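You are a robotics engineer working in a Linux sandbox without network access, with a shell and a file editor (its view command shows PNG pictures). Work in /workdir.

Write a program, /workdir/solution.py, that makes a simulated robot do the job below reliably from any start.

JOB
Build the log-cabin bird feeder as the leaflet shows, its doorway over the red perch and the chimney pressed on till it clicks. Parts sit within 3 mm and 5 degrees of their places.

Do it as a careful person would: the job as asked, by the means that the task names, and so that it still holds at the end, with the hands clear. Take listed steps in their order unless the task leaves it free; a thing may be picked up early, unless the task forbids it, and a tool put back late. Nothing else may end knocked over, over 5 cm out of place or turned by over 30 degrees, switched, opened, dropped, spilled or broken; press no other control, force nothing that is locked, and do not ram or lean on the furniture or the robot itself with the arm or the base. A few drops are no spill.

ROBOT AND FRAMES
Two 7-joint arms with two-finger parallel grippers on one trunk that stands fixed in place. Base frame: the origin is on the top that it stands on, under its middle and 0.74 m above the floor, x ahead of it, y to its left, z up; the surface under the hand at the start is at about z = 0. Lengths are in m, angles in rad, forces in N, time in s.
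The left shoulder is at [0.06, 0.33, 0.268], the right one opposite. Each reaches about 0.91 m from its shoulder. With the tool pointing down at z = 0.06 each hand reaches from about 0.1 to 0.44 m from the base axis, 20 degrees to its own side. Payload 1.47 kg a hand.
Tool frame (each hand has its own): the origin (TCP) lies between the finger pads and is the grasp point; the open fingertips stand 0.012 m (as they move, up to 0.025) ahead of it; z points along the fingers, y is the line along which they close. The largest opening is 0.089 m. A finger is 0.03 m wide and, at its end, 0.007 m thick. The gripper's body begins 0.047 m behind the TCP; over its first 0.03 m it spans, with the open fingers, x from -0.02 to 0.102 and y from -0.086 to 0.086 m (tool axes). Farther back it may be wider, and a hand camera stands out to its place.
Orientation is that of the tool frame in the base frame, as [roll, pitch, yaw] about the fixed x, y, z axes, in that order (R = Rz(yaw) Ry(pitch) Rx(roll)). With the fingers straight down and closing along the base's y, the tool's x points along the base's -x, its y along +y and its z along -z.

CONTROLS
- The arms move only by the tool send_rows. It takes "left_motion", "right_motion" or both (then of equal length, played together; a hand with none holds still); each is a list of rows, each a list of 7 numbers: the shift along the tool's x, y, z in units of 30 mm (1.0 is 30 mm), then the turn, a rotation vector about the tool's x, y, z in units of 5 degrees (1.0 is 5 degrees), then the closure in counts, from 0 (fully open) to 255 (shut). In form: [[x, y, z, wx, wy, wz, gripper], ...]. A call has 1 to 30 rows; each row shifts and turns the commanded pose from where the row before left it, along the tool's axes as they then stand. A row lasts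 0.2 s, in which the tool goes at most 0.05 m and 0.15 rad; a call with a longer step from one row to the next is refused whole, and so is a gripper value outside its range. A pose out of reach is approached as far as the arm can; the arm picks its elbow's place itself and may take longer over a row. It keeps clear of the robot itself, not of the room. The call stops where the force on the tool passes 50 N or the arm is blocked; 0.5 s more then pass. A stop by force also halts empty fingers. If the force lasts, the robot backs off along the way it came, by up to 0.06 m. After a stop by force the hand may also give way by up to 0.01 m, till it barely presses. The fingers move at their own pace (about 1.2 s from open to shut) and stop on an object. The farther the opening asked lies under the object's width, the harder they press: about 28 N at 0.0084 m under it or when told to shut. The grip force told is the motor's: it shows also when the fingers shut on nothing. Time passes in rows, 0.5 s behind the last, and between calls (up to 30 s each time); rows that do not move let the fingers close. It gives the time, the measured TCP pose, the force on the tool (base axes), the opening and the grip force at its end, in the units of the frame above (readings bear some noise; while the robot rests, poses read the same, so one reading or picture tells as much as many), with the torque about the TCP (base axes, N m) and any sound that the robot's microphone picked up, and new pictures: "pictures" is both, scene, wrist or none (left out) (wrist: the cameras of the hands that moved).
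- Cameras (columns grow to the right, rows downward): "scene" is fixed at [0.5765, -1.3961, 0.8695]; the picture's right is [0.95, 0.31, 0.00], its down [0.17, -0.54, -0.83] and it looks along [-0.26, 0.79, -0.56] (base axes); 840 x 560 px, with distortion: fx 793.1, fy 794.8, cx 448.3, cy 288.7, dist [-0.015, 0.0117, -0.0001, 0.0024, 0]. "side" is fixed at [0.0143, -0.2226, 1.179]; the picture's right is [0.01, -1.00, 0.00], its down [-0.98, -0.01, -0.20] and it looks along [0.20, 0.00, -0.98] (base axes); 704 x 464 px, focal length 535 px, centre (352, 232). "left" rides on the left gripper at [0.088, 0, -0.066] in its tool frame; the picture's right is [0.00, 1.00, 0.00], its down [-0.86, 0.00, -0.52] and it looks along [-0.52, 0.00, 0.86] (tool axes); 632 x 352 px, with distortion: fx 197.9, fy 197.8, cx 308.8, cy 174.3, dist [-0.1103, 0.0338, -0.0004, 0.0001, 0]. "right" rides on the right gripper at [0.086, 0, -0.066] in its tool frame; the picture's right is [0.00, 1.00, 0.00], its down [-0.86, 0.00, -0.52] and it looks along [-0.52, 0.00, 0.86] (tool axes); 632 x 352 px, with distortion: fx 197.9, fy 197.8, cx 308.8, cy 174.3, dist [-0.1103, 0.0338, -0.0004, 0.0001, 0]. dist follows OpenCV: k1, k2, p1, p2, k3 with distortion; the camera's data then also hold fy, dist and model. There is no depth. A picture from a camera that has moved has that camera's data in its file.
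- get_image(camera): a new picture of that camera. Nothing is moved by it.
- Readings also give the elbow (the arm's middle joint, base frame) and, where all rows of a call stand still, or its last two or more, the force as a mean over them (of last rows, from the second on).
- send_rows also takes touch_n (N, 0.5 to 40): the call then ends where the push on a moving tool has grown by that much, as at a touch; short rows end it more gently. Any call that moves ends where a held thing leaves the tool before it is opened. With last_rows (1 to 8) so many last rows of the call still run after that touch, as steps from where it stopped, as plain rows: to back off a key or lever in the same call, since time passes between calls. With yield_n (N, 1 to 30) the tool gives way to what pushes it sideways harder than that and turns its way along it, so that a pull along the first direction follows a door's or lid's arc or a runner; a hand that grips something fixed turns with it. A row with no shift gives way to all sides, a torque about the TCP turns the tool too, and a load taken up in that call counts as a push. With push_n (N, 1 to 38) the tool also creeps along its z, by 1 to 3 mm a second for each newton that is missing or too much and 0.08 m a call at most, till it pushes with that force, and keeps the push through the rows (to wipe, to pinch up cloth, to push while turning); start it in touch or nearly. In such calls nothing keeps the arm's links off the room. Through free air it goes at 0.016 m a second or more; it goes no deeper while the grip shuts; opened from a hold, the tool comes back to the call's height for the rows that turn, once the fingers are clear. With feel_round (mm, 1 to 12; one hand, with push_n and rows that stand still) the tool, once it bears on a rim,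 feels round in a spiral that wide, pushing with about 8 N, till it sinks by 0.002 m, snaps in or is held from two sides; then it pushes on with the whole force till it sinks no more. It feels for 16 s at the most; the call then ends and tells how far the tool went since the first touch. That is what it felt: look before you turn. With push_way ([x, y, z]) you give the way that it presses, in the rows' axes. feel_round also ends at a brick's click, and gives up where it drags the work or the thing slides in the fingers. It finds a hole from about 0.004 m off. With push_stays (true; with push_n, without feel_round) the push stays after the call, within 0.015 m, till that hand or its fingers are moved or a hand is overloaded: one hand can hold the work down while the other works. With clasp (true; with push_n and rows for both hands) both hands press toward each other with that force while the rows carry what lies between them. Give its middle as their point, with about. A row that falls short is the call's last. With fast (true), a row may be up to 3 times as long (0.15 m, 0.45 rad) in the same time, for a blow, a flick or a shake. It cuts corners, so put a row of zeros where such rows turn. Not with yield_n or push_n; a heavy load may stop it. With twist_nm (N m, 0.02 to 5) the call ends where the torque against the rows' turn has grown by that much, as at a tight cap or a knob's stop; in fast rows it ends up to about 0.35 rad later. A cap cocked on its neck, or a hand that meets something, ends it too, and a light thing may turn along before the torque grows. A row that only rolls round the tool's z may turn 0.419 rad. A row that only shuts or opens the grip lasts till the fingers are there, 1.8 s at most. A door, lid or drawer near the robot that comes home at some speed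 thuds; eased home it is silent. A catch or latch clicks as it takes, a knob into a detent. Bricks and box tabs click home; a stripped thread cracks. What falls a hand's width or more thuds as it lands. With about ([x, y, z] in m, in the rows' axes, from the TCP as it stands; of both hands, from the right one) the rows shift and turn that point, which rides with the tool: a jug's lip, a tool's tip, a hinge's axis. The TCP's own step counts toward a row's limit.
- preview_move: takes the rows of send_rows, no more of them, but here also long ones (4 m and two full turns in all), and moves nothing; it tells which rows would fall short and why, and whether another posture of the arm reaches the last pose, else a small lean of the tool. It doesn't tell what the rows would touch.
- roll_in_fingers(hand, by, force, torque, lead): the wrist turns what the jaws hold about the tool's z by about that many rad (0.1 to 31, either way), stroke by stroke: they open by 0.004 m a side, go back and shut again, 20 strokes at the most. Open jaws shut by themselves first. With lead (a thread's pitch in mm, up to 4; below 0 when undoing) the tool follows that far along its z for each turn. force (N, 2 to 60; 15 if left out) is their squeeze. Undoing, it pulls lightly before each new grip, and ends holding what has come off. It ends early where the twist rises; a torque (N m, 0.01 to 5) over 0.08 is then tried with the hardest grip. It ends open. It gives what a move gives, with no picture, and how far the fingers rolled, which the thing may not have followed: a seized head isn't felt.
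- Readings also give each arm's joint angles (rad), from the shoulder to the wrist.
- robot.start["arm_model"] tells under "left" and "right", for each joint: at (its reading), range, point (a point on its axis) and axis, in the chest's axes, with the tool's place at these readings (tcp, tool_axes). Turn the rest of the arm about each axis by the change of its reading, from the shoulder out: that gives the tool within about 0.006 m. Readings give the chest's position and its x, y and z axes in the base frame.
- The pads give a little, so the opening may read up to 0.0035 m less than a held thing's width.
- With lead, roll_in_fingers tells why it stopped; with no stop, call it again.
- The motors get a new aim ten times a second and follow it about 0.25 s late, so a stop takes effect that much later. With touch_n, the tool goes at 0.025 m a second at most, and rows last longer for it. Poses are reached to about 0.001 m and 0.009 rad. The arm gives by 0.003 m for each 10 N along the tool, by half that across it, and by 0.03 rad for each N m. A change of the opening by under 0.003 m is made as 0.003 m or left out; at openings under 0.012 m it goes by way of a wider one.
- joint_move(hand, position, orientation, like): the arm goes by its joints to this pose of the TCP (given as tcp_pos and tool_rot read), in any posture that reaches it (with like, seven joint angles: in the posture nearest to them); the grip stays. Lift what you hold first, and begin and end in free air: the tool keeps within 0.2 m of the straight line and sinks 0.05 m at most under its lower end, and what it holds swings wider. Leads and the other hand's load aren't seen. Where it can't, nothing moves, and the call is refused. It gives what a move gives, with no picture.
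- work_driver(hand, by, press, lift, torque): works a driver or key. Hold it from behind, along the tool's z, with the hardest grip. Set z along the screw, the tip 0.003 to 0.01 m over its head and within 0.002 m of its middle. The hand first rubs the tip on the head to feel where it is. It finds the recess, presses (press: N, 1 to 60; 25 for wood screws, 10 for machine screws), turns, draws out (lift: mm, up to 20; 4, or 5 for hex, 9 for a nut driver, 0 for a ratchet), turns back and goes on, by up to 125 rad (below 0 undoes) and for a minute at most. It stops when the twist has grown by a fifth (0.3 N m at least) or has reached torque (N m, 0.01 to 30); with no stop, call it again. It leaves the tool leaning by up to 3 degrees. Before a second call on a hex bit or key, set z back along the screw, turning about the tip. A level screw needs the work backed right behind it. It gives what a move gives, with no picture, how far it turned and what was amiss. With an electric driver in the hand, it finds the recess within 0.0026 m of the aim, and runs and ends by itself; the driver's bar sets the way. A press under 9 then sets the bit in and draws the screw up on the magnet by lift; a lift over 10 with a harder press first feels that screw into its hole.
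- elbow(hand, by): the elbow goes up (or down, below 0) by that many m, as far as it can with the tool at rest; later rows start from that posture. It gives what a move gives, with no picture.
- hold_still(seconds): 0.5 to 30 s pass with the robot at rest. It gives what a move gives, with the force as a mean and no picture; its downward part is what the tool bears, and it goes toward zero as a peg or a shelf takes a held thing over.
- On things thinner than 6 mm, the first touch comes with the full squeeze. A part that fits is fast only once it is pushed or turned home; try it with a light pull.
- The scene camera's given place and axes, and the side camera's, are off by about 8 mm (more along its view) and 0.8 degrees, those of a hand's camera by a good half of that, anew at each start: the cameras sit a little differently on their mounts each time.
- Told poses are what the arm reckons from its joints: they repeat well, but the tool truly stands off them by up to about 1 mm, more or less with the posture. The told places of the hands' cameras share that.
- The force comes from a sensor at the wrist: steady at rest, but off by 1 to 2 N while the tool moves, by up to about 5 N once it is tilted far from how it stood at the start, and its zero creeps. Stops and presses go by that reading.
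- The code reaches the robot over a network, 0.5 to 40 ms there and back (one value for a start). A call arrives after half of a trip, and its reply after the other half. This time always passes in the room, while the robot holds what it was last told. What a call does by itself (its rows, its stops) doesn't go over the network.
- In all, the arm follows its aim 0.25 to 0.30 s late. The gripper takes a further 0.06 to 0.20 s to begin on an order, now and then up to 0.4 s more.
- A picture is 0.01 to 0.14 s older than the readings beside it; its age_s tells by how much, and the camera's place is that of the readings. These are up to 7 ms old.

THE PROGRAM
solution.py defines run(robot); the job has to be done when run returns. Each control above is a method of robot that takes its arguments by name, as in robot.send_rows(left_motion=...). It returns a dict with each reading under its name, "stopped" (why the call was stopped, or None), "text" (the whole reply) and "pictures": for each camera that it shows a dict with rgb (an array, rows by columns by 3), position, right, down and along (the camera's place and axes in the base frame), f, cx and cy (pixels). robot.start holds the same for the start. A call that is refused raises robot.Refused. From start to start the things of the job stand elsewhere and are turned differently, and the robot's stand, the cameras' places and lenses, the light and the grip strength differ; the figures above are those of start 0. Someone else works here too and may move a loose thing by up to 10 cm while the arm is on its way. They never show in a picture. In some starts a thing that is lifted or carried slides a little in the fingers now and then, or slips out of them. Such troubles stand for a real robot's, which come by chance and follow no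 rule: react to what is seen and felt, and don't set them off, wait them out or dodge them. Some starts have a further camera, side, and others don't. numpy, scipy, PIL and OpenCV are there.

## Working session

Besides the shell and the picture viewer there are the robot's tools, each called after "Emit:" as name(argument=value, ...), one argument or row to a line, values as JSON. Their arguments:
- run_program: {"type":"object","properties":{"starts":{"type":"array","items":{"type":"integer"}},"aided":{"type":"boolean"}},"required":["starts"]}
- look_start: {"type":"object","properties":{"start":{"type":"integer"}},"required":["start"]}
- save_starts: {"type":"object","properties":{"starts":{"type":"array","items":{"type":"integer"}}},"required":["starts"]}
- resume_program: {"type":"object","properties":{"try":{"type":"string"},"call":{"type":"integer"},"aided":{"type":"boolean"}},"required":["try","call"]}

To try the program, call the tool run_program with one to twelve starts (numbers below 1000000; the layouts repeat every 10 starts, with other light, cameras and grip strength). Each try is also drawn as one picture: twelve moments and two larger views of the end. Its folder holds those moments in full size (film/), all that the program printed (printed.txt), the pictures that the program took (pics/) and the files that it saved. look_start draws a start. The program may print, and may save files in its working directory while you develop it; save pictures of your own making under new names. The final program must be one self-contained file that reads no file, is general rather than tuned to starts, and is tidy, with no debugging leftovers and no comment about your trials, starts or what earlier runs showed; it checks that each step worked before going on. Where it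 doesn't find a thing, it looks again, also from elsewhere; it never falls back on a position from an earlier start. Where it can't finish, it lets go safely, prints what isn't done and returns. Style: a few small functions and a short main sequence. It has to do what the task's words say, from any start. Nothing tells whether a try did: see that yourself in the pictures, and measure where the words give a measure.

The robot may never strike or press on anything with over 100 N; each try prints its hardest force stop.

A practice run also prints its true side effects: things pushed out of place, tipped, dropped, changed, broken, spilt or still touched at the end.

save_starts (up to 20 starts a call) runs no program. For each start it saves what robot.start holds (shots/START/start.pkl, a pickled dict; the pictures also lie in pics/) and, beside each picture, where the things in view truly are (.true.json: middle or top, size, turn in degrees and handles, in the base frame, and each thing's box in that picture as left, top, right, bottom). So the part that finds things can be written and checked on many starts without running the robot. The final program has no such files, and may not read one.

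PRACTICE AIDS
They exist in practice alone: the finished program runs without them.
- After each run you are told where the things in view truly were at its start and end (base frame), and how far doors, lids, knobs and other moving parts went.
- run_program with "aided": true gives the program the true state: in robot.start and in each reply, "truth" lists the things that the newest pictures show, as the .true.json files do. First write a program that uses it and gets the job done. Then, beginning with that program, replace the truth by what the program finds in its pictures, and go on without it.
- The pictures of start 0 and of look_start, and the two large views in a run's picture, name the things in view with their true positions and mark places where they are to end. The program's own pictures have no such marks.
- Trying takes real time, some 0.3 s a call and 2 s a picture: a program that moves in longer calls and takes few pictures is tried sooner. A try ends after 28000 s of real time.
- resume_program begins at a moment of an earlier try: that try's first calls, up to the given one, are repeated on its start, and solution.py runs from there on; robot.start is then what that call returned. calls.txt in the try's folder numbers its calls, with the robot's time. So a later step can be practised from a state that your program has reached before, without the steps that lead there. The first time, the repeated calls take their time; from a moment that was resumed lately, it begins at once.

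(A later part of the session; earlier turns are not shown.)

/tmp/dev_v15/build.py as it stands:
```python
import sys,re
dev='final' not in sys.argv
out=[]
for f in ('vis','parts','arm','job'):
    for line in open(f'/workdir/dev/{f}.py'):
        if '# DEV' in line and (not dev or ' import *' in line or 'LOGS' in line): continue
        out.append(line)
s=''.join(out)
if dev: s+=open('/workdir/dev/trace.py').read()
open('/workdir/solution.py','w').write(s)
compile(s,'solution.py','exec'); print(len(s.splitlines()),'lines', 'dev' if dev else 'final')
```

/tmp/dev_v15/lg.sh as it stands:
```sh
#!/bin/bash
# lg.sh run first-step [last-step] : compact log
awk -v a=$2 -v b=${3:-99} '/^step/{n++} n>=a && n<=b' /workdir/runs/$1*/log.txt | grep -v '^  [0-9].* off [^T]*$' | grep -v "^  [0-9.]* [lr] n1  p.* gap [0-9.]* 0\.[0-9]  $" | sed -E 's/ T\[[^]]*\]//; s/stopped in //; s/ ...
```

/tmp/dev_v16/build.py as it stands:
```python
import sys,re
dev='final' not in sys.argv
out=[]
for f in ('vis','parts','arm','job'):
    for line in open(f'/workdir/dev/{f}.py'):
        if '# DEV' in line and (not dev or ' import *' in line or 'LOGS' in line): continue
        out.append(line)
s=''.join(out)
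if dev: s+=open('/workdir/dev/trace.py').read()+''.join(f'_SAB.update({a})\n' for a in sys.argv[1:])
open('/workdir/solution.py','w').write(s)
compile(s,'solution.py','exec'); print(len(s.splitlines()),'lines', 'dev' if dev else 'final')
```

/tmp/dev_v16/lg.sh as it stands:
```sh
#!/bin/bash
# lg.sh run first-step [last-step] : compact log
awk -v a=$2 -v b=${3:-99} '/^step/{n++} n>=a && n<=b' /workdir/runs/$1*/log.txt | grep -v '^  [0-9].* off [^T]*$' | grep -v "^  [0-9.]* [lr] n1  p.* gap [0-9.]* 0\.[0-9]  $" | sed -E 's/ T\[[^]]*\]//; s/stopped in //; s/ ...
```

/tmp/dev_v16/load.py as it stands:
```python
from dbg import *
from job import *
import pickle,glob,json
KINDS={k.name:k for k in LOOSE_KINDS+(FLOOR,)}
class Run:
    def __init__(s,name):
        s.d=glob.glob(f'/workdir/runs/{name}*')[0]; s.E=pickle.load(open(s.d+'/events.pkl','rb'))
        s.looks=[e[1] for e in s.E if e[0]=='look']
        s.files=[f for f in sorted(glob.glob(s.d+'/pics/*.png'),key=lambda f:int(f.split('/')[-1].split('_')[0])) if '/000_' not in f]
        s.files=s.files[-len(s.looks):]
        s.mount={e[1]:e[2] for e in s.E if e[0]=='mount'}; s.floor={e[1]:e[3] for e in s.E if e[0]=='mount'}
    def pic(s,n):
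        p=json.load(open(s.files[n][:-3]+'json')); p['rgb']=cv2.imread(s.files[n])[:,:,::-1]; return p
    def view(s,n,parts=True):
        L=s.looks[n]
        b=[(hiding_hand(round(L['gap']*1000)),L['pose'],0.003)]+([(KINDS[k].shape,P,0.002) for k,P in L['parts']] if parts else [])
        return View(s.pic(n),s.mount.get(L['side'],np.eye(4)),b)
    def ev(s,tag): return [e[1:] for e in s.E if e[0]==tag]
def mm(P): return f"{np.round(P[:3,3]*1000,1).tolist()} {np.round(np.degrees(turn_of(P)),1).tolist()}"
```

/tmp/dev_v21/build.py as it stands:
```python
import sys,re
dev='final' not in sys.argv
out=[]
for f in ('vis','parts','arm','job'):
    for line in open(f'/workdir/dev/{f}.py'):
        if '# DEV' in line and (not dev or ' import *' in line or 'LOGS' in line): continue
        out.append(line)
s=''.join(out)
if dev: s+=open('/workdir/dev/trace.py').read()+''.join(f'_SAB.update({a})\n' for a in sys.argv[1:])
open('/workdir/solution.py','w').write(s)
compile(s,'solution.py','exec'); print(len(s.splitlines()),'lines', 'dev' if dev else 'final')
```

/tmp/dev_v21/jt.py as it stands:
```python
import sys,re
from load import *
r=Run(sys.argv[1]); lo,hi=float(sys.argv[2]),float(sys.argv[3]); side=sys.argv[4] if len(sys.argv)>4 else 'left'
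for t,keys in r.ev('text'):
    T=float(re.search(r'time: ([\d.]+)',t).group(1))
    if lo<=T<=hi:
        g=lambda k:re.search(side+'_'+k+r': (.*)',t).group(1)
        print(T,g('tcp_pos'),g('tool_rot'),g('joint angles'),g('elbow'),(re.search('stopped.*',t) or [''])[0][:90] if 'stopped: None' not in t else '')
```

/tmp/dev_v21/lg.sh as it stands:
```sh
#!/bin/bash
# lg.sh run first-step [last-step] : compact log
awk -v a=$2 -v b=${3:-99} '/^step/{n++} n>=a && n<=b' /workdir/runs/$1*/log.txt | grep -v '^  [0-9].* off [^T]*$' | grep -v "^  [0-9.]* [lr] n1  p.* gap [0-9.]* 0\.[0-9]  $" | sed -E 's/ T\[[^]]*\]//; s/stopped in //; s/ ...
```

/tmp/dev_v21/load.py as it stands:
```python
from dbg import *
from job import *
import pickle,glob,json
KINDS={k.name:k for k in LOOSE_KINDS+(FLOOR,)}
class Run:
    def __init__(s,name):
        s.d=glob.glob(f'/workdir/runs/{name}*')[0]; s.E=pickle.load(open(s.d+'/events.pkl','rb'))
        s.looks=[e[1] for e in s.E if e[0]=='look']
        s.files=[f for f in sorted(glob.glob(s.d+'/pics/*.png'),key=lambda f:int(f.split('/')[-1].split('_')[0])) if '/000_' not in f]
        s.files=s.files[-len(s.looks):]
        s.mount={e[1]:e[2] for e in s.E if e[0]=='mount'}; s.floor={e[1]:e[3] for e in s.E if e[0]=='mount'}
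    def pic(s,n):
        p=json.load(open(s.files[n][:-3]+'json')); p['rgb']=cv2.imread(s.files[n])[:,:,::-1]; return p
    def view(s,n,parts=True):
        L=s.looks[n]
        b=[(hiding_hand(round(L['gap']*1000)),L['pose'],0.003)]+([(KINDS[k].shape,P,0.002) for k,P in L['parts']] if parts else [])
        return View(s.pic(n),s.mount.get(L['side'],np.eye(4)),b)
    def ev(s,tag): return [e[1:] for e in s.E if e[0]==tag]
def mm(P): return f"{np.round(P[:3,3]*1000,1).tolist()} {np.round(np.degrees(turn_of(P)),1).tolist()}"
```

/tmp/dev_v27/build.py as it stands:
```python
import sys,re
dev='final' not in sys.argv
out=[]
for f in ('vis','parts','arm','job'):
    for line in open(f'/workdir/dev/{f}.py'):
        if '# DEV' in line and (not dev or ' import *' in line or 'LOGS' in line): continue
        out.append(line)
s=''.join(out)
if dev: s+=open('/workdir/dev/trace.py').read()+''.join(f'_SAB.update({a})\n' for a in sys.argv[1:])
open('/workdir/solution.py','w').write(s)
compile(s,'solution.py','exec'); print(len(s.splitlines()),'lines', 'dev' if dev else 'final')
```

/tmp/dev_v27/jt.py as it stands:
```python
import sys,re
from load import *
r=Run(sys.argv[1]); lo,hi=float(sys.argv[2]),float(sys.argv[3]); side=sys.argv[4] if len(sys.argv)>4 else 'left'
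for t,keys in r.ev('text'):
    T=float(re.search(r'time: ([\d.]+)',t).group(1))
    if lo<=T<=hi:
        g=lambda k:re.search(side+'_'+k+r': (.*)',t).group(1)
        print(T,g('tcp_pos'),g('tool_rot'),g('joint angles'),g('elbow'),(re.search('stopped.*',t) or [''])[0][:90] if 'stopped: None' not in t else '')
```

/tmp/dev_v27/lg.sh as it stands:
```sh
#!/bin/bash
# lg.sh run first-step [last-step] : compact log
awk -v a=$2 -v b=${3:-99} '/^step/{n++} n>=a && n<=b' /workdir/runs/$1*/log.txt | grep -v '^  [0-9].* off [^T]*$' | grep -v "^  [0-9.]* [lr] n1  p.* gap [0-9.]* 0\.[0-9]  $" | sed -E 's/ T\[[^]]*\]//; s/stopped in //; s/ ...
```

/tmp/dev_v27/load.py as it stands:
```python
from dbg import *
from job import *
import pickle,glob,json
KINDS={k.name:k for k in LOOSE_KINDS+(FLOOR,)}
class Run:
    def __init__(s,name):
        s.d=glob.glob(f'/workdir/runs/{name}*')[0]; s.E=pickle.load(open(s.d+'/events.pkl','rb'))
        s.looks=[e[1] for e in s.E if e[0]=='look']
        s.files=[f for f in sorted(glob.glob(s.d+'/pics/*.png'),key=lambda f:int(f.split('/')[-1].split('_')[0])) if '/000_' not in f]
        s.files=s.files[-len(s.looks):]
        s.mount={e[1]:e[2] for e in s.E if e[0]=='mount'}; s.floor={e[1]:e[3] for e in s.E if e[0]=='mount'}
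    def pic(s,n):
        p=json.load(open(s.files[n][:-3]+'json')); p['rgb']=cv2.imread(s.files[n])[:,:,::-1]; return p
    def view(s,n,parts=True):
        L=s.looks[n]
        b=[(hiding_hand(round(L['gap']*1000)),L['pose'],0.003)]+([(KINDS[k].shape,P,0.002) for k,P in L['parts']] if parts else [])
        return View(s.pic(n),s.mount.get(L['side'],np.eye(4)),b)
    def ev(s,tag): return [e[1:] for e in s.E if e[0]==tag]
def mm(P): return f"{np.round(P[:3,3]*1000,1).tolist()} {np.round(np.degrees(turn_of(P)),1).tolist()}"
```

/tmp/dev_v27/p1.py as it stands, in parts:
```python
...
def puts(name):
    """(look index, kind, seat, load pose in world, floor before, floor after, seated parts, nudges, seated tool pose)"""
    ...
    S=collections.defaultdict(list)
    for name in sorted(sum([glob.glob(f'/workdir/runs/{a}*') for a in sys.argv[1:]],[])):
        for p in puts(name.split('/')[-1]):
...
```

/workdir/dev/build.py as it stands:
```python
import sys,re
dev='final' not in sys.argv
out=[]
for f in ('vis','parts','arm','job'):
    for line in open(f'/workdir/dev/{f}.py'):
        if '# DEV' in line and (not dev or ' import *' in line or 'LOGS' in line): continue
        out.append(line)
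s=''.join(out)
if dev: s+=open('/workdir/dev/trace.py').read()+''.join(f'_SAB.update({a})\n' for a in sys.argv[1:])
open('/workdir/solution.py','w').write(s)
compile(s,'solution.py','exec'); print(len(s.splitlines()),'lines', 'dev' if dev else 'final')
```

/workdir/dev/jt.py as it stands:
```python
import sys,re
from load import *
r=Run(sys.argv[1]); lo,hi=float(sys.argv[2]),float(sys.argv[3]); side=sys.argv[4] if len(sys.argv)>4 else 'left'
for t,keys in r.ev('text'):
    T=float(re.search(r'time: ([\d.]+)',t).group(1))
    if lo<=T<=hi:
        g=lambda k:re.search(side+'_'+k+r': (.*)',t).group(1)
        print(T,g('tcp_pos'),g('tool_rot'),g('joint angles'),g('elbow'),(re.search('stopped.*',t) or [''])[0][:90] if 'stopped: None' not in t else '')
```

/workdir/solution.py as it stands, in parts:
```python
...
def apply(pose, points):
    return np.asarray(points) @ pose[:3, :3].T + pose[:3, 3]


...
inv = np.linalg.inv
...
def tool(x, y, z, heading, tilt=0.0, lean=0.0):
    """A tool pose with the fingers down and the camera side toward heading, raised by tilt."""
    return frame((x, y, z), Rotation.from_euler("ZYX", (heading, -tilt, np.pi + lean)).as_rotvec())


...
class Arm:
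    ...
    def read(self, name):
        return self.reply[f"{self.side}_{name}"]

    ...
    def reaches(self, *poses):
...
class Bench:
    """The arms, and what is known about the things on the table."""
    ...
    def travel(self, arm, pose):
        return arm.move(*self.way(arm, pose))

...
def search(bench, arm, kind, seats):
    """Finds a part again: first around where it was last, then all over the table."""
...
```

Emit:
run_program(
  starts=[5,7,9],
)

```text
start 5: the program ran to its end; ended at 736 s after 474 calls; force stops 0; side effects: none; picture: runs/028_start5/film.png
truly, at the start (base frame, m): long log middle [0.224, -0.106, 0.01], turned -6.0 degrees; long log middle [0.289, -0.045, 0.01], turned 3.0 degrees; long log middle [0.282, 0.005, 0.01], turned 0.0 degrees; long log middle [0.29, 0.062, 0.01], turned -7.0 degrees; long log middle [0.303, 0.124, 0.01], turned 0.0 degrees; short log middle [0.153, -0.446, 0.01], turned -105.0 degrees; short log middle [0.26, -0.468, 0.01], turned -96.0 degrees; short log middle [0.164, -0.663, 0.01], turned -80.0 degrees; short log middle [0.23, -0.666, 0.01], turned -89.0 degrees; door block middle [0.253, 0.224, 0.01], turned -104.0 degrees; feeder gable middle [0.359, -0.659, 0.035], turned -90.0 degrees; door block middle [0.157, 0.087, 0.01], turned -65.0 degrees; feeder gable middle [0.434, -0.726, 0.035], turned -82.0 degrees; seed cup middle [0.333, 0.187, 0.02], turned -89.0 degrees; feeder roof middle [0.415, -0.517, 0.047], turned -89.0 degrees; feeder chimney middle [0.524, 0.131, 0.02], turned 158.0 degrees
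truly, at the end (base frame, m): long log middle [0.255, -0.26, 0.026], turned -90.0 degrees; long log middle [0.355, -0.261, 0.026], turned 90.0 degrees; long log middle [0.355, -0.259, 0.066], turned 90.0 degrees; long log middle [0.256, -0.261, 0.106], turned -90.0 degrees; long log middle [0.356, -0.261, 0.106], turned -90.0 degrees; short log middle [0.305, -0.33, 0.086], turned 0.0 degrees; short log middle [0.305, -0.19, 0.046], turned 0.0 degrees; short log middle [0.305, -0.33, 0.046], turned 0.0 degrees; door block middle [0.255, -0.19, 0.066], turned -28.0 degrees; feeder gable middle [0.306, -0.19, 0.151], turned -90.0 degrees; door block middle [0.255, -0.33, 0.066], turned -64.0 degrees; feeder gable middle [0.306, -0.331, 0.151], turned 90.0 degrees; seed cup middle [0.306, -0.26, 0.036], turned -156.0 degrees; feeder roof middle [0.306, -0.261, 0.172], turned 90.0 degrees; feeder chimney middle [0.306, -0.261, 0.226], turned 44.0 degrees
cpu 123 looks 122

start 7: the program ran to its end; ended at 573 s after 401 calls; force stops 0; side effects: none; picture: runs/028_start7/film.png
truly, at the start (base frame, m): long log middle [0.245, -0.107, 0.01], turned 8.0 degrees; long log middle [0.272, -0.043, 0.01], turned 1.0 degrees; long log middle [0.206, 0.006, 0.01], turned -4.0 degrees; long log middle [0.26, 0.061, 0.01], turned 2.0 degrees; long log middle [0.289, 0.121, 0.01], turned 2.0 degrees; short log middle [0.154, -0.435, 0.01], turned -80.0 degrees; short log middle [0.215, -0.488, 0.01], turned -97.0 degrees; short log middle [0.125, -0.606, 0.01], turned -104.0 degrees; short log middle [0.236, -0.666, 0.01], turned -108.0 degrees; door block middle [0.122, 0.065, 0.01], turned -87.0 degrees; feeder gable middle [0.441, -0.658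, 0.035], turned -95.0 degrees; door block middle [0.182, 0.209, 0.01], turned -63.0 degrees; feeder gable middle [0.463, -0.71, 0.035], turned -91.0 degrees; seed cup middle [0.338, 0.2, 0.02], turned -76.0 degrees; feeder roof middle [0.387, -0.516, 0.047], turned -92.0 degrees; feeder chimney middle [0.448, 0.134, 0.02], turned -176.0 degrees
truly, at the end (base frame, m): long log middle [0.254, -0.261, 0.026], turned -90.0 degrees; long log middle [0.355, -0.262, 0.106], turned -90.0 degrees; long log middle [0.254, -0.261, 0.106], turned 90.0 degrees; long log middle [0.355, -0.262, 0.026], turned -90.0 degrees; long log middle [0.355, -0.262, 0.066], turned -90.0 degrees; short log middle [0.305, -0.332, 0.086], turned 0.0 degrees; short log middle [0.306, -0.191, 0.046], turned 0.0 degrees; short log middle [0.306, -0.331, 0.046], turned 0.0 degrees; short log middle [0.305, -0.191, 0.086], turned 0.0 degrees; door block middle [0.255, -0.331, 0.066], turned -90.0 degrees; feeder gable middle [0.306, -0.192, 0.151], turned -90.0 degrees; door block middle [0.255, -0.191, 0.066], turned -62.0 degrees; feeder gable middle [0.305, -0.331, 0.151], turned -90.0 degrees; seed cup middle [0.304, -0.261, 0.036], turned -53.0 degrees; feeder roof middle [0.305, -0.263, 0.172], turned -90.0 degrees; feeder chimney middle [0.305, -0.263, 0.226], turned -176.0 degrees
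cpu 61 looks 111

start 9: the program ran to its end; ended at 1279 s after 549 calls; force stops 0; side effects: none; picture: runs/028_start9/film.png
truly, at the start (base frame, m): long log middle [0.327, -0.104, 0.01], turned -3.0 degrees; long log middle [0.29, -0.043, 0.01], turned 3.0 degrees; long log middle [0.272, 0.016, 0.01], turned -1.0 degrees; long log middle [0.249, 0.067, 0.01], turned -1.0 degrees; long log middle [0.298, 0.115, 0.01], turned 1.0 degrees; short log middle [0.156, -0.488, 0.01], turned -62.0 degrees; short log middle [0.251, -0.472, 0.01], turned -105.0 degrees; short log middle [0.176, -0.678, 0.01], turned -66.0 degrees; short log middle [0.252, -0.654, 0.01], turned -92.0 degrees; door block middle [0.086, 0.093, 0.01], turned -114.0 degrees; feeder gable middle [0.367, -0.653, 0.035], turned -91.0 degrees; door block middle [0.237, 0.191, 0.01], turned -85.0 degrees; feeder gable middle [0.451, -0.708, 0.035], turned -80.0 degrees; seed cup middle [0.44, 0.09, 0.02], turned -83.0 degrees; feeder roof middle [0.391, -0.513, 0.047], turned -89.0 degrees; feeder chimney middle [0.501, 0.192, 0.02], turned 167.0 degrees
truly, at the end (base frame, m): long log middle [0.121, -0.103, 0.01], turned -92.0 degrees; long log middle [0.34, -0.061, 0.01], turned 1.0 degrees; long log middle [0.272, 0.016, 0.01], turned -1.0 degrees; long log middle [0.249, 0.067, 0.01], turned -1.0 degrees; long log middle [0.298, 0.115, 0.01], turned 1.0 degrees; short log middle [0.156, -0.488, 0.01], turned -62.0 degrees; short log middle [0.251, -0.472, 0.01], turned -105.0 degrees; short log middle [0.176, -0.678, 0.01], turned -66.0 degrees; short log middle [0.252, -0.654, 0.01], turned -92.0 degrees; door block middle [0.086, 0.093, 0.01],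 turned -114.0 degrees; feeder gable middle [0.367, -0.653, 0.035], turned -91.0 degrees; door block middle [0.237, 0.191, 0.01], turned -85.0 degrees; feeder gable middle [0.451, -0.708, 0.035], turned -80.0 degrees; seed cup middle [0.286, -0.266, 0.036], turned -82.0 degrees; feeder roof middle [0.391, -0.513, 0.047], turned -89.0 degrees; feeder chimney middle [0.501, 0.192, 0.02], turned 167.0 degrees
Not done: the long log would not go into its place. Not in place: long log, long log, short log, short log, door block, door block, long log, short log, short log, long log, long log, gable, gable, roof, chimney. The chimney is not pressed home.
cpu 529 looks 123
```

```bash
cd /workdir; W=170 dev/lg.sh 028_start9 1 3 | head -90; python3 dev/puts.py 028_start5 028_start7
```

```text
step seed cup [0,0,16] 
 grasp seed cup(438,89,0,0) [ 0.438  0.089  0.034  0.393  0.    -0.   ]
look#15  seen [chimney(501,192,0,0) long log(272,17,0,179) seed cup(440,92,0,0)] n=16
 grip seed cup(440,92,0,0) [ 0.44   0.092  0.034  0.393  0.    -0.   ] 0.0500
  84.7 l n1  p[0.4393,0.0925,0.0335,0.388,0,0.0006] F[0.1,0.3,0.5] gap 0.05 27.8  
look#16 near seed cup [-1.5,-0.6,0] [0,0,0.2] [0.6744 43] [438.3,91.9,0] [0,0,0.2]
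look#17 wide seed cup [-0.5,-0.2,-1.6] [0.3,-0.4,-0] [0.8462 52]
 hold seed cup [0.6,0.2,-0.4] [0.2,-0.5,0] [0.7255 51] [305.5,-224.7,154.4] [-0.2,-0.8,-23.1]
look#18 wide seed cup [-1,-0.2,-0.8] [0.1,-0.2,-0.1] [0.8542 48]
 hold seed cup [-0.3,0.1,-0.2] [0.1,-0.2,-0] [0.8542 48] [305.3,-295.2,154.1] [0.4,-0.7,-22.4]
look#19 wide seed cup [-0.9,-0.4,-0.7] [-0.1,0.2,-0.1] [0.8750 48]
 hold seed cup [-0.3,-0.2,-0.2]  [0.8980 49] [305.1,-260.1,154.4] [0.2,-0.7,-22.6]
 floor [-0.2,0.7,0] [0,0,0.1] [0.8387 0]
  99.5 l n26 {'touch_n': 4} p[0.3062,-0.2601,0.0501,-0.01,-0.012,-0.0036] F[-0.3,0,0.4] gap 0.0496 27.3 row 26 TOUCH' 
 seated [0.3,-0.6,-0.2] [-0.1,-0.1,-0]
look#20 check seed cup [-0.6,-1.7,0]  [0.6964 56]
 floor [0.3,0.1,0] [0,0,0.2] [0.8208 0]
step long log [-50,0,16] [0,0,90]
  preview [0.255,-0.298,0.046,-1.57,0.2,0]  short: row 8,9 (row 8: the arm would meet the other arm; short by 0.007 m and 0.175 rad; another posture of the arm reaches th
 grasp long log(326,-104,0,178) [ 0.364 -0.105  0.03  -0.042  0.2    0.   ]
look#21  seen [long log(327,-103,0,177)] n=15
 grip long log(327,-103,0,177) [ 0.365 -0.105  0.03  -0.048  0.2    0.   ] 0.0240
  113.9 l n1  p[0.3648,-0.1051,0.0299,-0.052,0.2,0.0004] F[-0.6,0.3,0.2] gap 0.0245 27.8  
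look#22 near long log [0.2,2.8,0] [0,0,1.5] [0.8696 46] [327.1,-105.8,0] [0,0,178.8]
look#23 wide long log [-0.4,0.1,-0.5] [0.6,1,-0] [0.7229 83]
 hold long log [0.1,0,-0.1] [0.1,0.1,0.1] [0.7561 82] [290,-260.9,155.5] [-0.3,0.3,90.2]
look#24 wide long log [-0.1,0.1,1] [0.4,-0.2,0.2] [0.7317 82]
 hold long log [0,-0.2,-0] [0,0.1,0.1] [0.6951 82] [246.3,-258.9,155.6] [0.3,0.1,90.3]
look#25 wide long log [-0,0.4,1.2] [0.3,-0.6,0.1] [0.7317 82]
 hold long log [-0.1,0.2,0]  [0.7195 82] [255.1,-260.4,155.2] [-0.3,0.4,90.3]
 floor [0.4,-0,0] [0,0,-0.2] [0.8162 0]
  125.2 l n26 {'touch_n': 4} p[0.2569,-0.2975,0.1473,-1.604,0.201,-0.0006] F[-0.7,0.4,1.5] gap 0.0245 28.0 row 7 TOUCH' 
  126.3 l n22 {'touch_n': 6} p[0.257,-0.2975,0.1473,-1.604,0.201,-0.0006] F[-0.6,0.5,0.8] gap 0.0245 27.6 row 3 TOUCH' 
 firm 0.1014
  127.5 l n22 {'touch_n': 12} p[0.257,-0.2975,0.1472,-1.604,0.202,-0.0006] F[-0.8,1.1,0.9] gap 0.0245 28.0 row 3 TOUCH' 
  128.8 l n22 {'touch_n': 14} p[0.257,-0.2976,0.147,-1.604,0.202,-0.0006] F[-0.7,1.4,0.3] gap 0.0245 28.0 row 4 TOUCH' 
 miss 0.1011
look#26 wide long log [0.6,0.8,5.3] [0.3,-3.9,0.1] [0.6543 81]
 hold long log [-0.3,-0,0.2] [-0.1,-0.2,-0.4] [0.5854 82] [290.4,-261.3,155.4] [-0.1,0.1,89.3]
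look#27 wide long log [0.8,0.1,2.4] [0.2,-2.3,0.3] [0.7284 81]
 hold long log [0.1,-0.3,0.1] [0,-0.3,0] [0.6585 82] [246.9,-259.2,155.3] [0.2,-0.3,89.6]
look#28 wide long log [0.6,0.6,5.2] [0.2,-3.1,0.5] [0.6750 80]
 hold long log [0.3,-0.3,0.1] [-0,-0.2,-0.1] [0.6173 81] [256.1,-260.3,155.2] [0.6,-0.6,89.6]
 floor [-16.2,-2.3,0] [0,0,8.8] [0.1622 1]
 floor [-0.9,1.5,0] [0,0,-11.5] [0.1288 0]
 floor [-3,1.8,0] [0,0,14.8] [0.2193 0]
 floor [-31.9,-0.8,0] [0,0,-1.3] [0.1549 0]
 floor [-2.6,-30.7,0] [0,0,-0.1] [0.1331 0]
 floor [-3,29.9,0] [0,0,-0.7] [0.1437 0]
 floor [17.4,11.9,0] [0,0,2.7] [0.0923 1]
 floor [-31.8,1.7,0] [0,0,-11] [0.1744 0]
 floor [-28.6,-5,0] [0,0,11.7] [0.3059 0]
 floor [-2.2,-35.1,0] [0,0,-11.2] [0.1393 0]
 floor [-6,-33.2,0] [0,0,14.6] [0.1704 0]
 floor [-8.4,17.8,0] [0,0,-7.7] [0.1738 1]
 floor [-10,3.8,0] [0,0,24.1] [0.1784 1]
 floor [23.1,13.5,0] [0,0,-11.3] [0.0871 1]
 floor [18.6,11.1,0] [0,0,19.8] [0.1234 1]
 floor [-34.5,-30.4,0] [0,0,-0.2] [0.1759 0]
 floor [-34.4,31.4,0] [0,0,1.8] [0.1692 0]
 floor [19.6,-41.8,0] [0,0,-4.7] [0.1113 1]
 floor [29.6,26.3,0] [0,0,-0.4] [0.1678 0]
 floor [-33.6,-29.4,0] [0,0,-11.6] [0.1868 0]
 floor [-31.1,-29.4,0] [0,0,8.2] [0.1435 0]
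 floor [-33.5,31.6,0] [0,0,-11.7] [0.1592 0]
 floor [-35.2,28.9,0] [0,0,12.2] [0.2278 0]
 floor [32.9,-30.3,0] [0,0,-11.1] [0.1057 0]
 floor [32.5,-29.7,0] [0,0,12.7] [0.1273 0]
 floor [33.6,28.5,0] [0,0,-10.6] [0.1644 0]
 floor [32.1,24.3,0] [0,0,10.9] [0.1648 0]
 floor [-43.2,-4.4,0] [0,0,-2.3] [0.1537 1]
 floor [-3.2,-58.6,0] [0,0,0.8] [0.1345 0]
 floor [-25,43.6,0] [0,0,15.8] [0.1799 1]
 floor [61.9,-0.8,0] [0,0,0.3] [0.1092 0]
 floor [-58.4,0.9,0] [0,0,-11.2] [0.1459 0]
 floor [-57.7,1.8,0] [0,0,12.1] [0.1412 0]
 floor [-1.1,-61.8,0] [0,0,-12] [0.1212 0]
 floor [0.6,-62.5,0] [0,0,13] [0.1567 0]
 floor [-3.3,62.2,0] [0,0,-11.5] [0.1347 0]
 floor [-12.3,48.3,0] [0,0,12.9] [0.1458 1]
 floor [70.2,-15,0] [0,0,-13.8] [0.1136 1]
 floor [62.7,0.9,0] [0,0,10.6] [0.0955 0]
 floor [-42.1,-37.8,0] [0,0,-0.3] [0.1260 1]
 floor [-58.2,29.6,0] [0,0,-0.1] [0.1210 0]
 floor [-34.4,-60.5,0] [0,0,0.1] [0.1546 0]
 floor [-34,59,0] [0,0,0.1] [0.1822 0]
 floor [27.8,-58,0] [0,0,-0.4] [0.1127 0]
 floor [52.2,50.6,0] [0,0,-2.7] [0.1246 1]
 floor [62.1,-30.4,0] [0,0,0.2] [0.1184 0]
 floor [61.5,34.7,0] [0,0,0.1] [0.1144 0]
seed cup [0, 0, 16           N  2 second-push  1 nudged  1 ( 1) firm 0 miss 0 dfloor [-0.2  0.7] sd [0.1 0.6] seated [-0.2  0.3] sd [0.2 0.6]
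long log [-50, 0, 16         N  2 second-push  0 nudged  0 ( 0) firm 0 miss 0 dfloor [ 0.3 -0.2] sd [0.1 0.4] seated [ 0.2 -0.1] sd [0.2 0.4]
long log [50, 0, 16          N  2 second-push  0 nudged  0 ( 0) firm 0 miss 0 dfloor [-0.3  0.2] sd [0.3 0.3] seated [-0.   0.2] sd [0.4 0.4]
short log [0, 70, 36         N  2 second-push  0 nudged  0 ( 0) firm 0 miss 0 dfloor [ 0.4 -0.7] sd [0.1 1. ] seated [-0.6 -0.2] sd [0.2 0.6]
short log [0, -70, 36        N  2 second-push  0 nudged  0 ( 0) firm 0 miss 0 dfloor [ 0.1 -0.2] sd [0.4 0.2] seated [-0.6  0. ] sd [0.2 0.2]
door block [-50, -70, 56     N  2 second-push  0 nudged  0 ( 0) firm 0 miss 0 dfloor [-0.2  0.6] sd [0.3 0.6] seated [0.2 0.2] sd [0.6 0.2]
door block [-50, 70, 56      N  2 second-push  0 nudged  0 ( 0) firm 0 miss 0 dfloor [0.1 0.2] sd [0.4 0.2] seated [-0. -0.] sd [0.2 0. ]
long log [50, 0, 56          N  2 second-push  0 nudged  0 ( 0) firm 0 miss 0 dfloor [-0.4 -0.2] sd [0.1 0.2] seated [ 0.6 -0.1] sd [0.2 0.5]
short log [0, 70, 76         N  2 second-push  0 nudged  0 ( 0) firm 0 miss 0 dfloor [ 0.3 -0.6] sd [0.5 0.6] seated [-0.5  0. ] sd [0.  0.1]
short log [0, -70, 76        N  2 second-push  0 nudged  0 ( 0) firm 0 miss 0 dfloor [ 0.  -0.2] sd [0. 0.] seated [0.2 0. ] sd [0.2 0.2]
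long log [-50, 0, 96         N  2 second-push  0 nudged  0 ( 0) firm 0 miss 0 dfloor [0.2 0.3] sd [0.5 0.7] seated [-0.3 -0.4] sd [0.5 0.2]
long log [50, 0, 96          N  2 second-push  0 nudged  0 ( 0) firm 0 miss 0 dfloor [-0.4  0.5] sd [0.2 0.3] seated [ 0.4 -0. ] sd [0.1 0. ]
gable [0, 70, 116            N  2 second-push  0 nudged  0 ( 0) firm 0 miss 0 dfloor [ 0.1 -0.9] sd [0.1 0.6] seated [-0.8 -0.3] sd [0.1 0.2]
gable [0, -70, 116           N  2 second-push  1 nudged  0 ( 0) firm 0 miss 0 dfloor [-0.2 -0.1] sd [0.4 0.3] seated [-0.3  0. ] sd [0.4 0.3]
roof [0, 0, 126              N  2 second-push  0 nudged  0 ( 0) firm 0 miss 0 dfloor [ 0.1 -0.8] sd [0.1 0.3] seated [-0.2 -0.2] sd [0.4 0.2]
chimney [0, 0, 205.6         N  2 second-push  2 nudged  0 ( 0) firm 0 miss 0 dfloor [-0.4  0.4] sd [0.2 1. ] seated [ 0.2 -0.2] sd [0.4 0. ]
```

```bash
cd /workdir; awk '/^step/{n++} n==2' runs/028_start9/log.txt | grep -v " floor " | cut -c1-260 | head -42; cd dev; python3 jt.py 028_start9 70 75 right;  python3 jt.py 028_start9 114 131 left; for r in 028_start5 028_start7 027_start9 027_start4 023 015_start29 015_start20; do python3 jt.py $r 100 110 right | tail -1; done
```

```text
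step long log [-50.0, 0.0, 16.0] [0.0, 0.0, 90.0]
  preview [0.255, -0.298, 0.046, -1.57, 0.2, 0.0]  short: row 8, 9 (row 8: the arm would meet the other arm; short by 0.007 m and 0.175 rad; another posture of the arm reaches the last pose)
 grasp long log(326,-104,0,178) [ 0.364 -0.105  0.03  -0.042  0.2    0.   ]
  105.5 l n8  p[0.3651, -0.1052, 0.1822, -0.046, 0.199, 0.0006] F[-0.1, 0.3, 0.1] T[-0.05, -0.01, -0.01] gap 0.0585 0.0   off [1.1, -0.2, 0.4] [-0.0, -0.1, 0.2]
  106.9 l n1  p[0.365, -0.1052, 0.182, -0.046, 0.199, 0.0006] F[-0.3, 0.3, 0.1] T[-0.04, -0.04, -0.01] gap 0.0355 0.1  
  look#21 left
  seen [long log(327,-103,0,177)] n=15
 grip long log(327,-103,0,177) [ 0.365 -0.105  0.03  -0.048  0.2    0.   ] 0.0240
  109.3 l n3  p[0.3654, -0.1049, 0.0998, -0.044, 0.199, 0.0016] F[-0.3, 0.4, 0.0] T[-0.05, -0.05, -0.01] gap 0.0355 0.1   off [0.1, 0.1, 0.2] [0.1, -0.1, -0.2]
  112.7 l n14 {'touch_n': 4} p[0.3648, -0.1052, 0.03, -0.052, 0.201, 0.0004] F[-0.3, 0.2, 0.3] T[-0.03, -0.04, -0.01] gap 0.0355 0.0   off [-0.5, 0.4, -0.1] [-0.0, 0.1, 0.3]
  113.9 l n1  p[0.3648, -0.1051, 0.0299, -0.052, 0.2, 0.0004] F[-0.6, 0.3, 0.2] T[-0.04, -0.07, 0.0] gap 0.0245 27.8  
  look#22 left
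 near long log [0.2, 2.8, 0.0] [0.0, 0.0, 1.5] [0.8696 46] [327.1, -105.8, 0.0] [0.0, 0.0, 178.8]
  115.5 l n4  p[0.3659, -0.1045, 0.1856, -0.054, 0.2, 0.0004] F[0.0, 0.6, -0.5] T[-0.08, -0.02, -0.02] gap 0.0245 28.4   off [0.8, -0.5, -0.3] [-0.0, -0.0, 0.3]
  119.3 l n16  p[0.2915, -0.2986, 0.1856, -1.6, 0.204, 0.0016] F[-0.1, 0.2, -0.4] T[-0.04, -0.01, -0.01] gap 0.0245 28.2   off [0.3, -0.1, -0.4] [0.1, 0.2, -0.0]
  look#23 left
 wide long log [-0.4, 0.1, -0.5] [0.6, 1.0, -0.0] [0.7229 83]
 hold long log [0.1, 0.0, -0.1] [0.1, 0.1, 0.1] [0.7561 82] [290.0, -260.9, 155.5] [-0.3, 0.3, 90.2]
  120.8 l n4  p[0.2478, -0.2969, 0.1854, -1.599, 0.195, -0.0026] F[-0.1, 0.1, -0.4] T[-0.02, -0.03, 0.0] gap 0.0245 27.8   off [-0.2, -26.3, -0.3] [-0.2, -0.3, -0.1]
  look#24 left
 wide long log [-0.1, 0.1, 1.0] [0.4, -0.2, 0.2] [0.7317 82]
 hold long log [0.0, -0.2, -0.0] [0.0, 0.1, 0.1] [0.6951 82] [246.3, -258.9, 155.6] [0.3, 0.1, 90.3]
  122.1 l n3  p[0.2567, -0.2981, 0.1853, -1.599, 0.204, 0.0016] F[0.0, 0.4, -0.3] T[-0.07, -0.01, 0.0] gap 0.0245 28.0   off [0.7, -0.3, -0.1] [0.1, 0.2, -0.1]
  look#25 left
 wide long log [-0.0, 0.4, 1.2] [0.3, -0.6, 0.1] [0.7317 82]
 hold long log [-0.1, 0.2, 0.0] [0.0, -0.0, -0.0] [0.7195 82] [255.1, -260.4, 155.2] [-0.3, 0.4, 90.3]
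  123.3 l n1  p[0.2565, -0.2974, 0.171, -1.608, 0.203, 0.0016] F[-0.1, 0.4, -0.2] T[-0.07, -0.02, 0.0] gap 0.0245 27.9   off [-0.1, 0.1, 0.0] [-0.1, 0.4, 0.1]
  125.2 l n26 {'touch_n': 4} p[0.2569, -0.2975, 0.1473, -1.604, 0.201, -0.0006] F[-0.7, 0.4, 1.5] T[-0.17, -0.01, 0.02] gap 0.0245 28.0 stopped in row 7 (left hand): TOUCH' 
  126.3 l n22 {'touch_n': 6} p[0.257, -0.2975, 0.1473, -1.604, 0.201, -0.0006] F[-0.6, 0.5, 0.8] T[-0.19, -0.02, 0.01] gap 0.0245 27.6 stopped in row 3 (left hand): TOUCH' 
 firm 0.1014
  127.5 l n22 {'touch_n': 12} p[0.257, -0.2975, 0.1472, -1.604, 0.202, -0.0006] F[-0.8, 1.1, 0.9] T[-0.21, -0.02, 0.04] gap 0.0245 28.0 stopped in row 3 (left hand): TOUCH' 
  128.8 l n22 {'touch_n': 14} p[0.257, -0.2976, 0.147, -1.604, 0.202, -0.0006] F[-0.7, 1.4, 0.3] T[-0.24, -0.01, 0.03] gap 0.0245 28.0 stopped in row 4 (left hand): TOUCH' 
 miss 0.1011
  130.2 l n3  p[0.2916, -0.2987, 0.1853, -1.609, 0.202, 0.0016] F[-1.1, 0.5, -4.7] T[-0.25, 0.22, 0.13] gap 0.0245 27.8   off [0.0, -0.0, -0.2] [-0.1, 0.3, 0.1]
  look#26 left
 wide long log [0.6, 0.8, 5.3] [0.3, -3.9, 0.1] [0.6543 81]
 hold long log [-0.3, -0.0, 0.2] [-0.1, -0.2, -0.4] [0.5854 82] [290.4, -261.3, 155.4] [-0.1, 0.1, 89.3]
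  131.4 l n4  p[0.2479, -0.2968, 0.1849, -1.606, 0.199, 0.0036] F[-0.1, 0.1, -4.6] T[-0.18, -0.02, -0.02] gap 0.0245 28.7   off [-0.4, -26.3, 0.1] [0.1, 0.1, -0.0]
  look#27 left
 wide long log [0.8, 0.1, 2.4] [0.2, -2.3, 0.3] [0.7284 81]
 hold long log [0.1, -0.3, 0.1] [0.0, -0.3, 0.0] [0.6585 82] [246.9, -259.2, 155.3] [0.2, -0.3, 89.6]
  132.7 l n3  p[0.2569, -0.2983, 0.1845, -1.605, 0.194, 0.0016] F[-0.3, 0.2, -5.1] T[-0.18, 0.03, 0.02] gap 0.0245 27.7   off [0.7, -0.3, 0.7] [-0.0, -0.2, -0.1]
70.9 [0.1195, -0.7003, 0.2806] [3.141, 0.0, -1.574] [-1.293, -0.349, -0.101, 2.238, -0.037, 1.253, 0.197] [0.0408, -0.2819, 0.5609] 
115.5 [0.3659, -0.1045, 0.1856] [3.142, -0.2, -0.054] [1.463, 0.185, -0.471, 2.002, -0.103, 0.86, 1.011] [0.0949, 0.2329, 0.547] 
119.3 [0.2915, -0.2986, 0.1856] [-3.14, -0.204, -1.6] [1.253, 0.585, -0.079, 1.41, 0.15, 0.965, -0.483] [0.1279, 0.1361, 0.4832] 
120.8 [0.2478, -0.2969, 0.1854] [3.139, -0.195, -1.599] [1.312, 0.529, -0.068, 1.497, 0.124, 0.935, -0.407] [0.1129, 0.144, 0.4952] 
122.1 [0.2567, -0.2981, 0.1853] [-3.14, -0.204, -1.599] [1.299, 0.536, -0.066, 1.489, 0.127, 0.929, -0.421] [0.1159, 0.1429, 0.493] 
123.3 [0.2565, -0.2974, 0.171] [-3.14, -0.203, -1.608] [1.295, 0.548, -0.059, 1.511, 0.129, 0.897, -0.433] [0.117, 0.141, 0.491] 
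125.2 [0.2569, -0.2975, 0.1473] [3.141, -0.201, -1.604] [1.318, 0.578, -0.089, 1.534, 0.159, 0.848, -0.45] [0.1161, 0.134, 0.4849] stopped in row 7 (left hand): the force on the tool changed by as much as was asked; the c
126.3 [0.257, -0.2975, 0.1473] [3.141, -0.201, -1.604] [1.316, 0.578, -0.087, 1.534, 0.157, 0.848, -0.449] [0.1161, 0.134, 0.4849] stopped in row 3 (left hand): the force on the tool changed by as much as was asked; the c
127.5 [0.257, -0.2975, 0.1472] [3.141, -0.202, -1.604] [1.312, 0.578, -0.082, 1.536, 0.154, 0.846, -0.449] [0.1161, 0.134, 0.4849] stopped in row 3 (left hand): the force on the tool changed by as much as was asked; the c
128.8 [0.257, -0.2976, 0.147] [3.141, -0.202, -1.604] [1.307, 0.578, -0.077, 1.538, 0.15, 0.845, -0.447] [0.1169, 0.1339, 0.485] stopped in row 4 (left hand): the force on the tool changed by as much as was asked; the c
130.2 [0.2916, -0.2987, 0.1853] [-3.14, -0.202, -1.609] [1.25, 0.586, -0.073, 1.408, 0.147, 0.967, -0.489] [0.1291, 0.136, 0.4832] 
108.5 [0.1203, -0.7, 0.2798] [-3.139, 0.0, -1.571] [-1.314, -0.351, -0.084, 2.241, -0.026, 1.25, 0.187] [0.0432, -0.281, 0.5609] 
108.9 [0.1204, -0.7003, 0.2797] [-3.138, -0.004, -1.564] [-1.091, -0.365, -0.276, 2.241, -0.099, 1.25, 0.244] [0.021, -0.286, 0.5601] 
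109.2 [0.1201, -0.6997, 0.2807] [3.138, -0.003, -1.567] [-1.281, -0.354, -0.11, 2.241, -0.044, 1.251, 0.197] [0.0399, -0.2809, 0.5609] 
108.8 [0.1198, -0.6999, 0.28] [3.14, -0.002, -1.567] [-1.045, -0.372, -0.314, 2.241, -0.12, 1.255, 0.267] [0.016, -0.2859, 0.5591] 
109.8 [0.1196, -0.6992, 0.28] [-3.14, -0.005, -1.572] [-1.297, -0.358, -0.099, 2.248, -0.035, 1.246, 0.194] [0.04, -0.2799, 0.5609] 
108.7 [0.1993, -0.65, 0.281] [-3.14, -0.009, -1.574] [-1.197, -0.447, 0.033, 2.32, 0.014, 1.26, 0.401] [0.0328, -0.2558, 0.5549] 
109.9 [0.1996, -0.6502, 0.2803] [-3.14, 0.003, -1.571] [-1.176, -0.436, 0.012, 2.311, 0.009, 1.269, 0.405] [0.0312, -0.2591, 0.556] 
```

```bash
cd /workdir/dev; cat > p2.py <<'E'
import sys,collections
from p1 import *
S=collections.defaultdict(list)
for name in sorted(sum([glob.glob(f'/workdir/runs/{a}*') for a in sys.argv[1:]],[])):
    for p in puts(name.split('/')[-1]):
        if not p['first']: continue
        L=p['r'].looks[p['n']]; T=L['pose']; rel=inv(T)@p['load']
        k=p['kind']; c=apply(rel,(0,0,k.core)); ax=rel[:3,0]*np.sign(rel[0,0]); up=rel[:3,2]
        y=c[1]-c[0]*ax[1]/ax[0] if k.period else c[1]
        S[k.name,L['side']].append((y*1000,np.degrees(ax[1]) if k.period else 0,np.degrees(up[1])))
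for k,v in S.items():
    v=np.array(v); print(k,len(v),'y,yaw,roll mean',v.mean(0).round(2),'sd',v.std(0).round(2),'max',np.abs(v-v.mean(0)).max(0).round(2))
E
python3 p2.py 015 016 022 023 027 028_start5 028_start7
cd ..; python3 dev/build.py; cat >> solution.py <<'E'

def run(robot):
    bench = Bench(robot); L, R = bench.arms["left"], bench.arms["right"]
    bench.travel(L, tool(0.3, -0.15, 0.28, -np.pi / 2, 0.2))
    for park in ((0.2, -0.65, 0.28, -1.57), (0.12, -0.7, 0.28, -1.57), (0.0, -0.7, 0.28, -1.57), (-0.1, -0.65, 0.28, -1.57), (0.12, -0.8, 0.28, -1.57), (0.3, -0.7, 0.28, -1.57), (0.3, -0.6, 0.28, -1.57)):
        bench.travel(R, tool(*park)); out = []
        for y, z, h, t in ((-0.298, 0.046, -1.57, 0.2), (-0.298, 0.185, -1.57, 0.2), (-0.26, 0.185, -1.57, 0), (-0.33, 0.09, -0.4, 0), (-0.33, 0.18, -0.4, 0)):
            ok = [x for x in np.arange(0.275, 0.17, -0.01) if L.reaches(tool(0.3, y, 0.19, h, t), tool(x, y, 0.19, h, t), tool(x, y, z, h, t))]
            out.append(round(min(ok), 3) if ok else None)
        print(park[:2], R.read("joint angles")[:3], *out)
E
```

```text
('seed cup', 'left') 18 y,yaw,roll mean [ 0.36  0.   -0.15] sd [0.3  0.   0.68] max [0.61 0.   2.74]
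('long log', 'left') 87 y,yaw,roll mean [ 0.41  0.03 -0.02] sd [0.26 0.17 0.15] max [0.65 0.6  0.4 ]
('short log', 'right') 68 y,yaw,roll mean [ 0.3   0.11 -0.03] sd [0.24 0.16 0.16] max [0.62 0.4  0.34]
('door block', 'left') 34 y,yaw,roll mean [0.38 0.   0.04] sd [0.27 0.   0.15] max [0.58 0.   0.33]
('gable', 'right') 29 y,yaw,roll mean [0.61 0.07 1.99] sd [ 1.94  0.28 10.45] max [10.13  0.63 55.3 ]
('roof', 'right') 14 y,yaw,roll mean [0.3  0.01 0.02] sd [0.46 0.16 0.25] max [0.94 0.33 0.47]
('chimney', 'left') 14 y,yaw,roll mean [0.39 0.   0.02] sd [0.36 0.   0.14] max [0.56 0.   0.29]
1584 lines dev
```

Emit:
run_program(
  starts=[9],
)

```text
start 9: the program ran to its end; ended at 31 s after 393 calls; force stops 0; side effects: none; picture: runs/029_start9/film.png
truly, at the start (base frame, m): long log middle [0.327, -0.104, 0.01], turned -3.0 degrees; long log middle [0.29, -0.043, 0.01], turned 3.0 degrees; long log middle [0.272, 0.016, 0.01], turned -1.0 degrees; long log middle [0.249, 0.067, 0.01], turned -1.0 degrees; long log middle [0.298, 0.115, 0.01], turned 1.0 degrees; short log middle [0.156, -0.488, 0.01], turned -62.0 degrees; short log middle [0.251, -0.472, 0.01], turned -105.0 degrees; short log middle [0.176, -0.678, 0.01], turned -66.0 degrees; short log middle [0.252, -0.654, 0.01], turned -92.0 degrees; door block middle [0.086, 0.093, 0.01], turned -114.0 degrees; feeder gable middle [0.367, -0.653, 0.035], turned -91.0 degrees; door block middle [0.237, 0.191, 0.01], turned -85.0 degrees; feeder gable middle [0.451, -0.708, 0.035], turned -80.0 degrees; seed cup middle [0.44, 0.09, 0.02], turned -83.0 degrees; feeder roof middle [0.391, -0.513, 0.047], turned -89.0 degrees; feeder chimney middle [0.501, 0.192, 0.02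], turned 167.0 degrees
truly, at the end (base frame, m): long log middle [0.327, -0.104, 0.01], turned -3.0 degrees; long log middle [0.29, -0.043, 0.01], turned 3.0 degrees; long log middle [0.272, 0.016, 0.01], turned -1.0 degrees; long log middle [0.249, 0.067, 0.01], turned -1.0 degrees; long log middle [0.298, 0.115, 0.01], turned 1.0 degrees; short log middle [0.156, -0.488, 0.01], turned -62.0 degrees; short log middle [0.251, -0.472, 0.01], turned -105.0 degrees; short log middle [0.176, -0.678, 0.01], turned -66.0 degrees; short log middle [0.252, -0.654, 0.01], turned -92.0 degrees; door block middle [0.086, 0.093, 0.01], turned -114.0 degrees; feeder gable middle [0.367, -0.653, 0.035], turned -91.0 degrees; door block middle [0.237, 0.191, 0.01], turned -85.0 degrees; feeder gable middle [0.451, -0.708, 0.035], turned -80.0 degrees; seed cup middle [0.44, 0.09, 0.02], turned -83.0 degrees; feeder roof middle [0.391, -0.513, 0.047], turned -89.0 degrees; feeder chimney middle [0.501, 0.192, 0.02], turned 167.0 degrees
(0.2, -0.65) [-1.154, -0.436, -0.003] None None 0.275 0.245 0.245
(0.12, -0.7) [-1.22, -0.353, -0.164] None None 0.265 0.255 0.255
(0.0, -0.7) [-1.309, -0.375, -0.365] None None 0.265 0.255 0.255
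(-0.1, -0.65) [-1.433, -0.475, -0.501] 0.275 0.275 0.255 0.255 0.255
(0.12, -0.8) [-1.166, -0.016, -0.272] None None 0.275 0.255 0.255
(0.3, -0.7) [-0.942, -0.127, -0.051] 0.275 0.275 0.275 0.235 0.235
(0.3, -0.6) [-0.942, -0.396, 0.082] 0.275 0.275 0.265 0.225 0.225
```

```bash
cd /workdir; python3 dev/build.py; cat >> solution.py <<'E'

def run(robot):
    bench = Bench(robot); L, R = bench.arms["left"], bench.arms["right"]
    for park in ((0.2, -0.65, 0.28, -1.57), (0.3, -0.68, 0.28, -1.57), (0.38, -0.68, 0.28, -1.0), (0.42, -0.62, 0.3, -1.0), (0.3, -0.6, 0.3, -1.57)):
        bench.travel(R, tool(*park)); out = []
        for y, z, h, t in ((-0.298, 0.046, -1.57, 0.2), (-0.298, 0.185, -1.57, 0.2), (-0.26, 0.185, -1.57, 0), (-0.33, 0.09, -0.4, 0), (-0.33, 0.18, -0.4, 0)):
            bench.travel(L, tool(0.29, y, 0.19, h, t)); why = ""
            for x in np.arange(0.275, 0.17, -0.005):
                rows = L.rows([tool(x, y, 0.19, h, t), tool(x, y, z, h, t)], 0.04)
                text = robot.preview_move(left_motion=rows)["text"]
                if "fall short" in text: why = re.search(r"row \d+: (.*?);", text).group(1)[-9:]; break
            out.append(f"{x + 0.005:.3f} {why}")
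        print(park[:2], R.read("joint angles")[:3], *out)
        bench.travel(L, tool(0.3, -0.15, 0.28, -np.pi / 2, 0.2))
E
```

```text
1584 lines dev
```

Emit:
run_program(
  starts=[9],
)

```text
start 9: the program ran to its end; ended at 83 s after 178 calls; force stops 0; side effects: none; picture: runs/030_start9/film.png
truly, at the start (base frame, m): long log middle [0.327, -0.104, 0.01], turned -3.0 degrees; long log middle [0.29, -0.043, 0.01], turned 3.0 degrees; long log middle [0.272, 0.016, 0.01], turned -1.0 degrees; long log middle [0.249, 0.067, 0.01], turned -1.0 degrees; long log middle [0.298, 0.115, 0.01], turned 1.0 degrees; short log middle [0.156, -0.488, 0.01], turned -62.0 degrees; short log middle [0.251, -0.472, 0.01], turned -105.0 degrees; short log middle [0.176, -0.678, 0.01], turned -66.0 degrees; short log middle [0.252, -0.654, 0.01], turned -92.0 degrees; door block middle [0.086, 0.093, 0.01], turned -114.0 degrees; feeder gable middle [0.367, -0.653, 0.035], turned -91.0 degrees; door block middle [0.237, 0.191, 0.01], turned -85.0 degrees; feeder gable middle [0.451, -0.708, 0.035], turned -80.0 degrees; seed cup middle [0.44, 0.09, 0.02], turned -83.0 degrees; feeder roof middle [0.391, -0.513, 0.047], turned -89.0 degrees; feeder chimney middle [0.501, 0.192, 0.02], turned 167.0 degrees
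truly, at the end (base frame, m): long log middle [0.327, -0.104, 0.01], turned -3.0 degrees; long log middle [0.29, -0.043, 0.01], turned 3.0 degrees; long log middle [0.272, 0.016, 0.01], turned -1.0 degrees; long log middle [0.249, 0.067, 0.01], turned -1.0 degrees; long log middle [0.298, 0.115, 0.01], turned 1.0 degrees; short log middle [0.156, -0.488, 0.01], turned -62.0 degrees; short log middle [0.251, -0.472, 0.01], turned -105.0 degrees; short log middle [0.176, -0.678, 0.01], turned -66.0 degrees; short log middle [0.252, -0.654, 0.01], turned -92.0 degrees; door block middle [0.086, 0.093, 0.01], turned -114.0 degrees; feeder gable middle [0.367, -0.653, 0.035], turned -91.0 degrees; door block middle [0.237, 0.191, 0.01], turned -85.0 degrees; feeder gable middle [0.451, -0.708, 0.035], turned -80.0 degrees; seed cup middle [0.44, 0.09, 0.02], turned -83.0 degrees; feeder roof middle [0.391, -0.513, 0.047], turned -89.0 degrees; feeder chimney middle [0.501, 0.192, 0.02], turned 167.0 degrees
(0.2, -0.65) [-1.154, -0.435, -0.003] 0.275 other arm 0.275 other arm 0.270 other arm 0.240 other arm 0.240 other arm
(0.3, -0.68) [-1.075, -0.176, 0.098] 0.275 other arm 0.275 other arm 0.270 other arm 0.235 other arm 0.235 other arm
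(0.38, -0.68) [-0.97, -0.009, 0.141] 0.270 other arm 0.270 other arm 0.270 other arm 0.235 other arm 0.235 other arm
(0.42, -0.62) [-0.888, -0.061, 0.208] 0.270 other arm 0.265 other arm 0.265 other arm 0.225 other arm 0.225 other arm
(0.3, -0.6) [-1.049, -0.405, 0.168] 0.275 other arm 0.275 other arm 0.270 other arm 0.235 other arm 0.235 other arm
```

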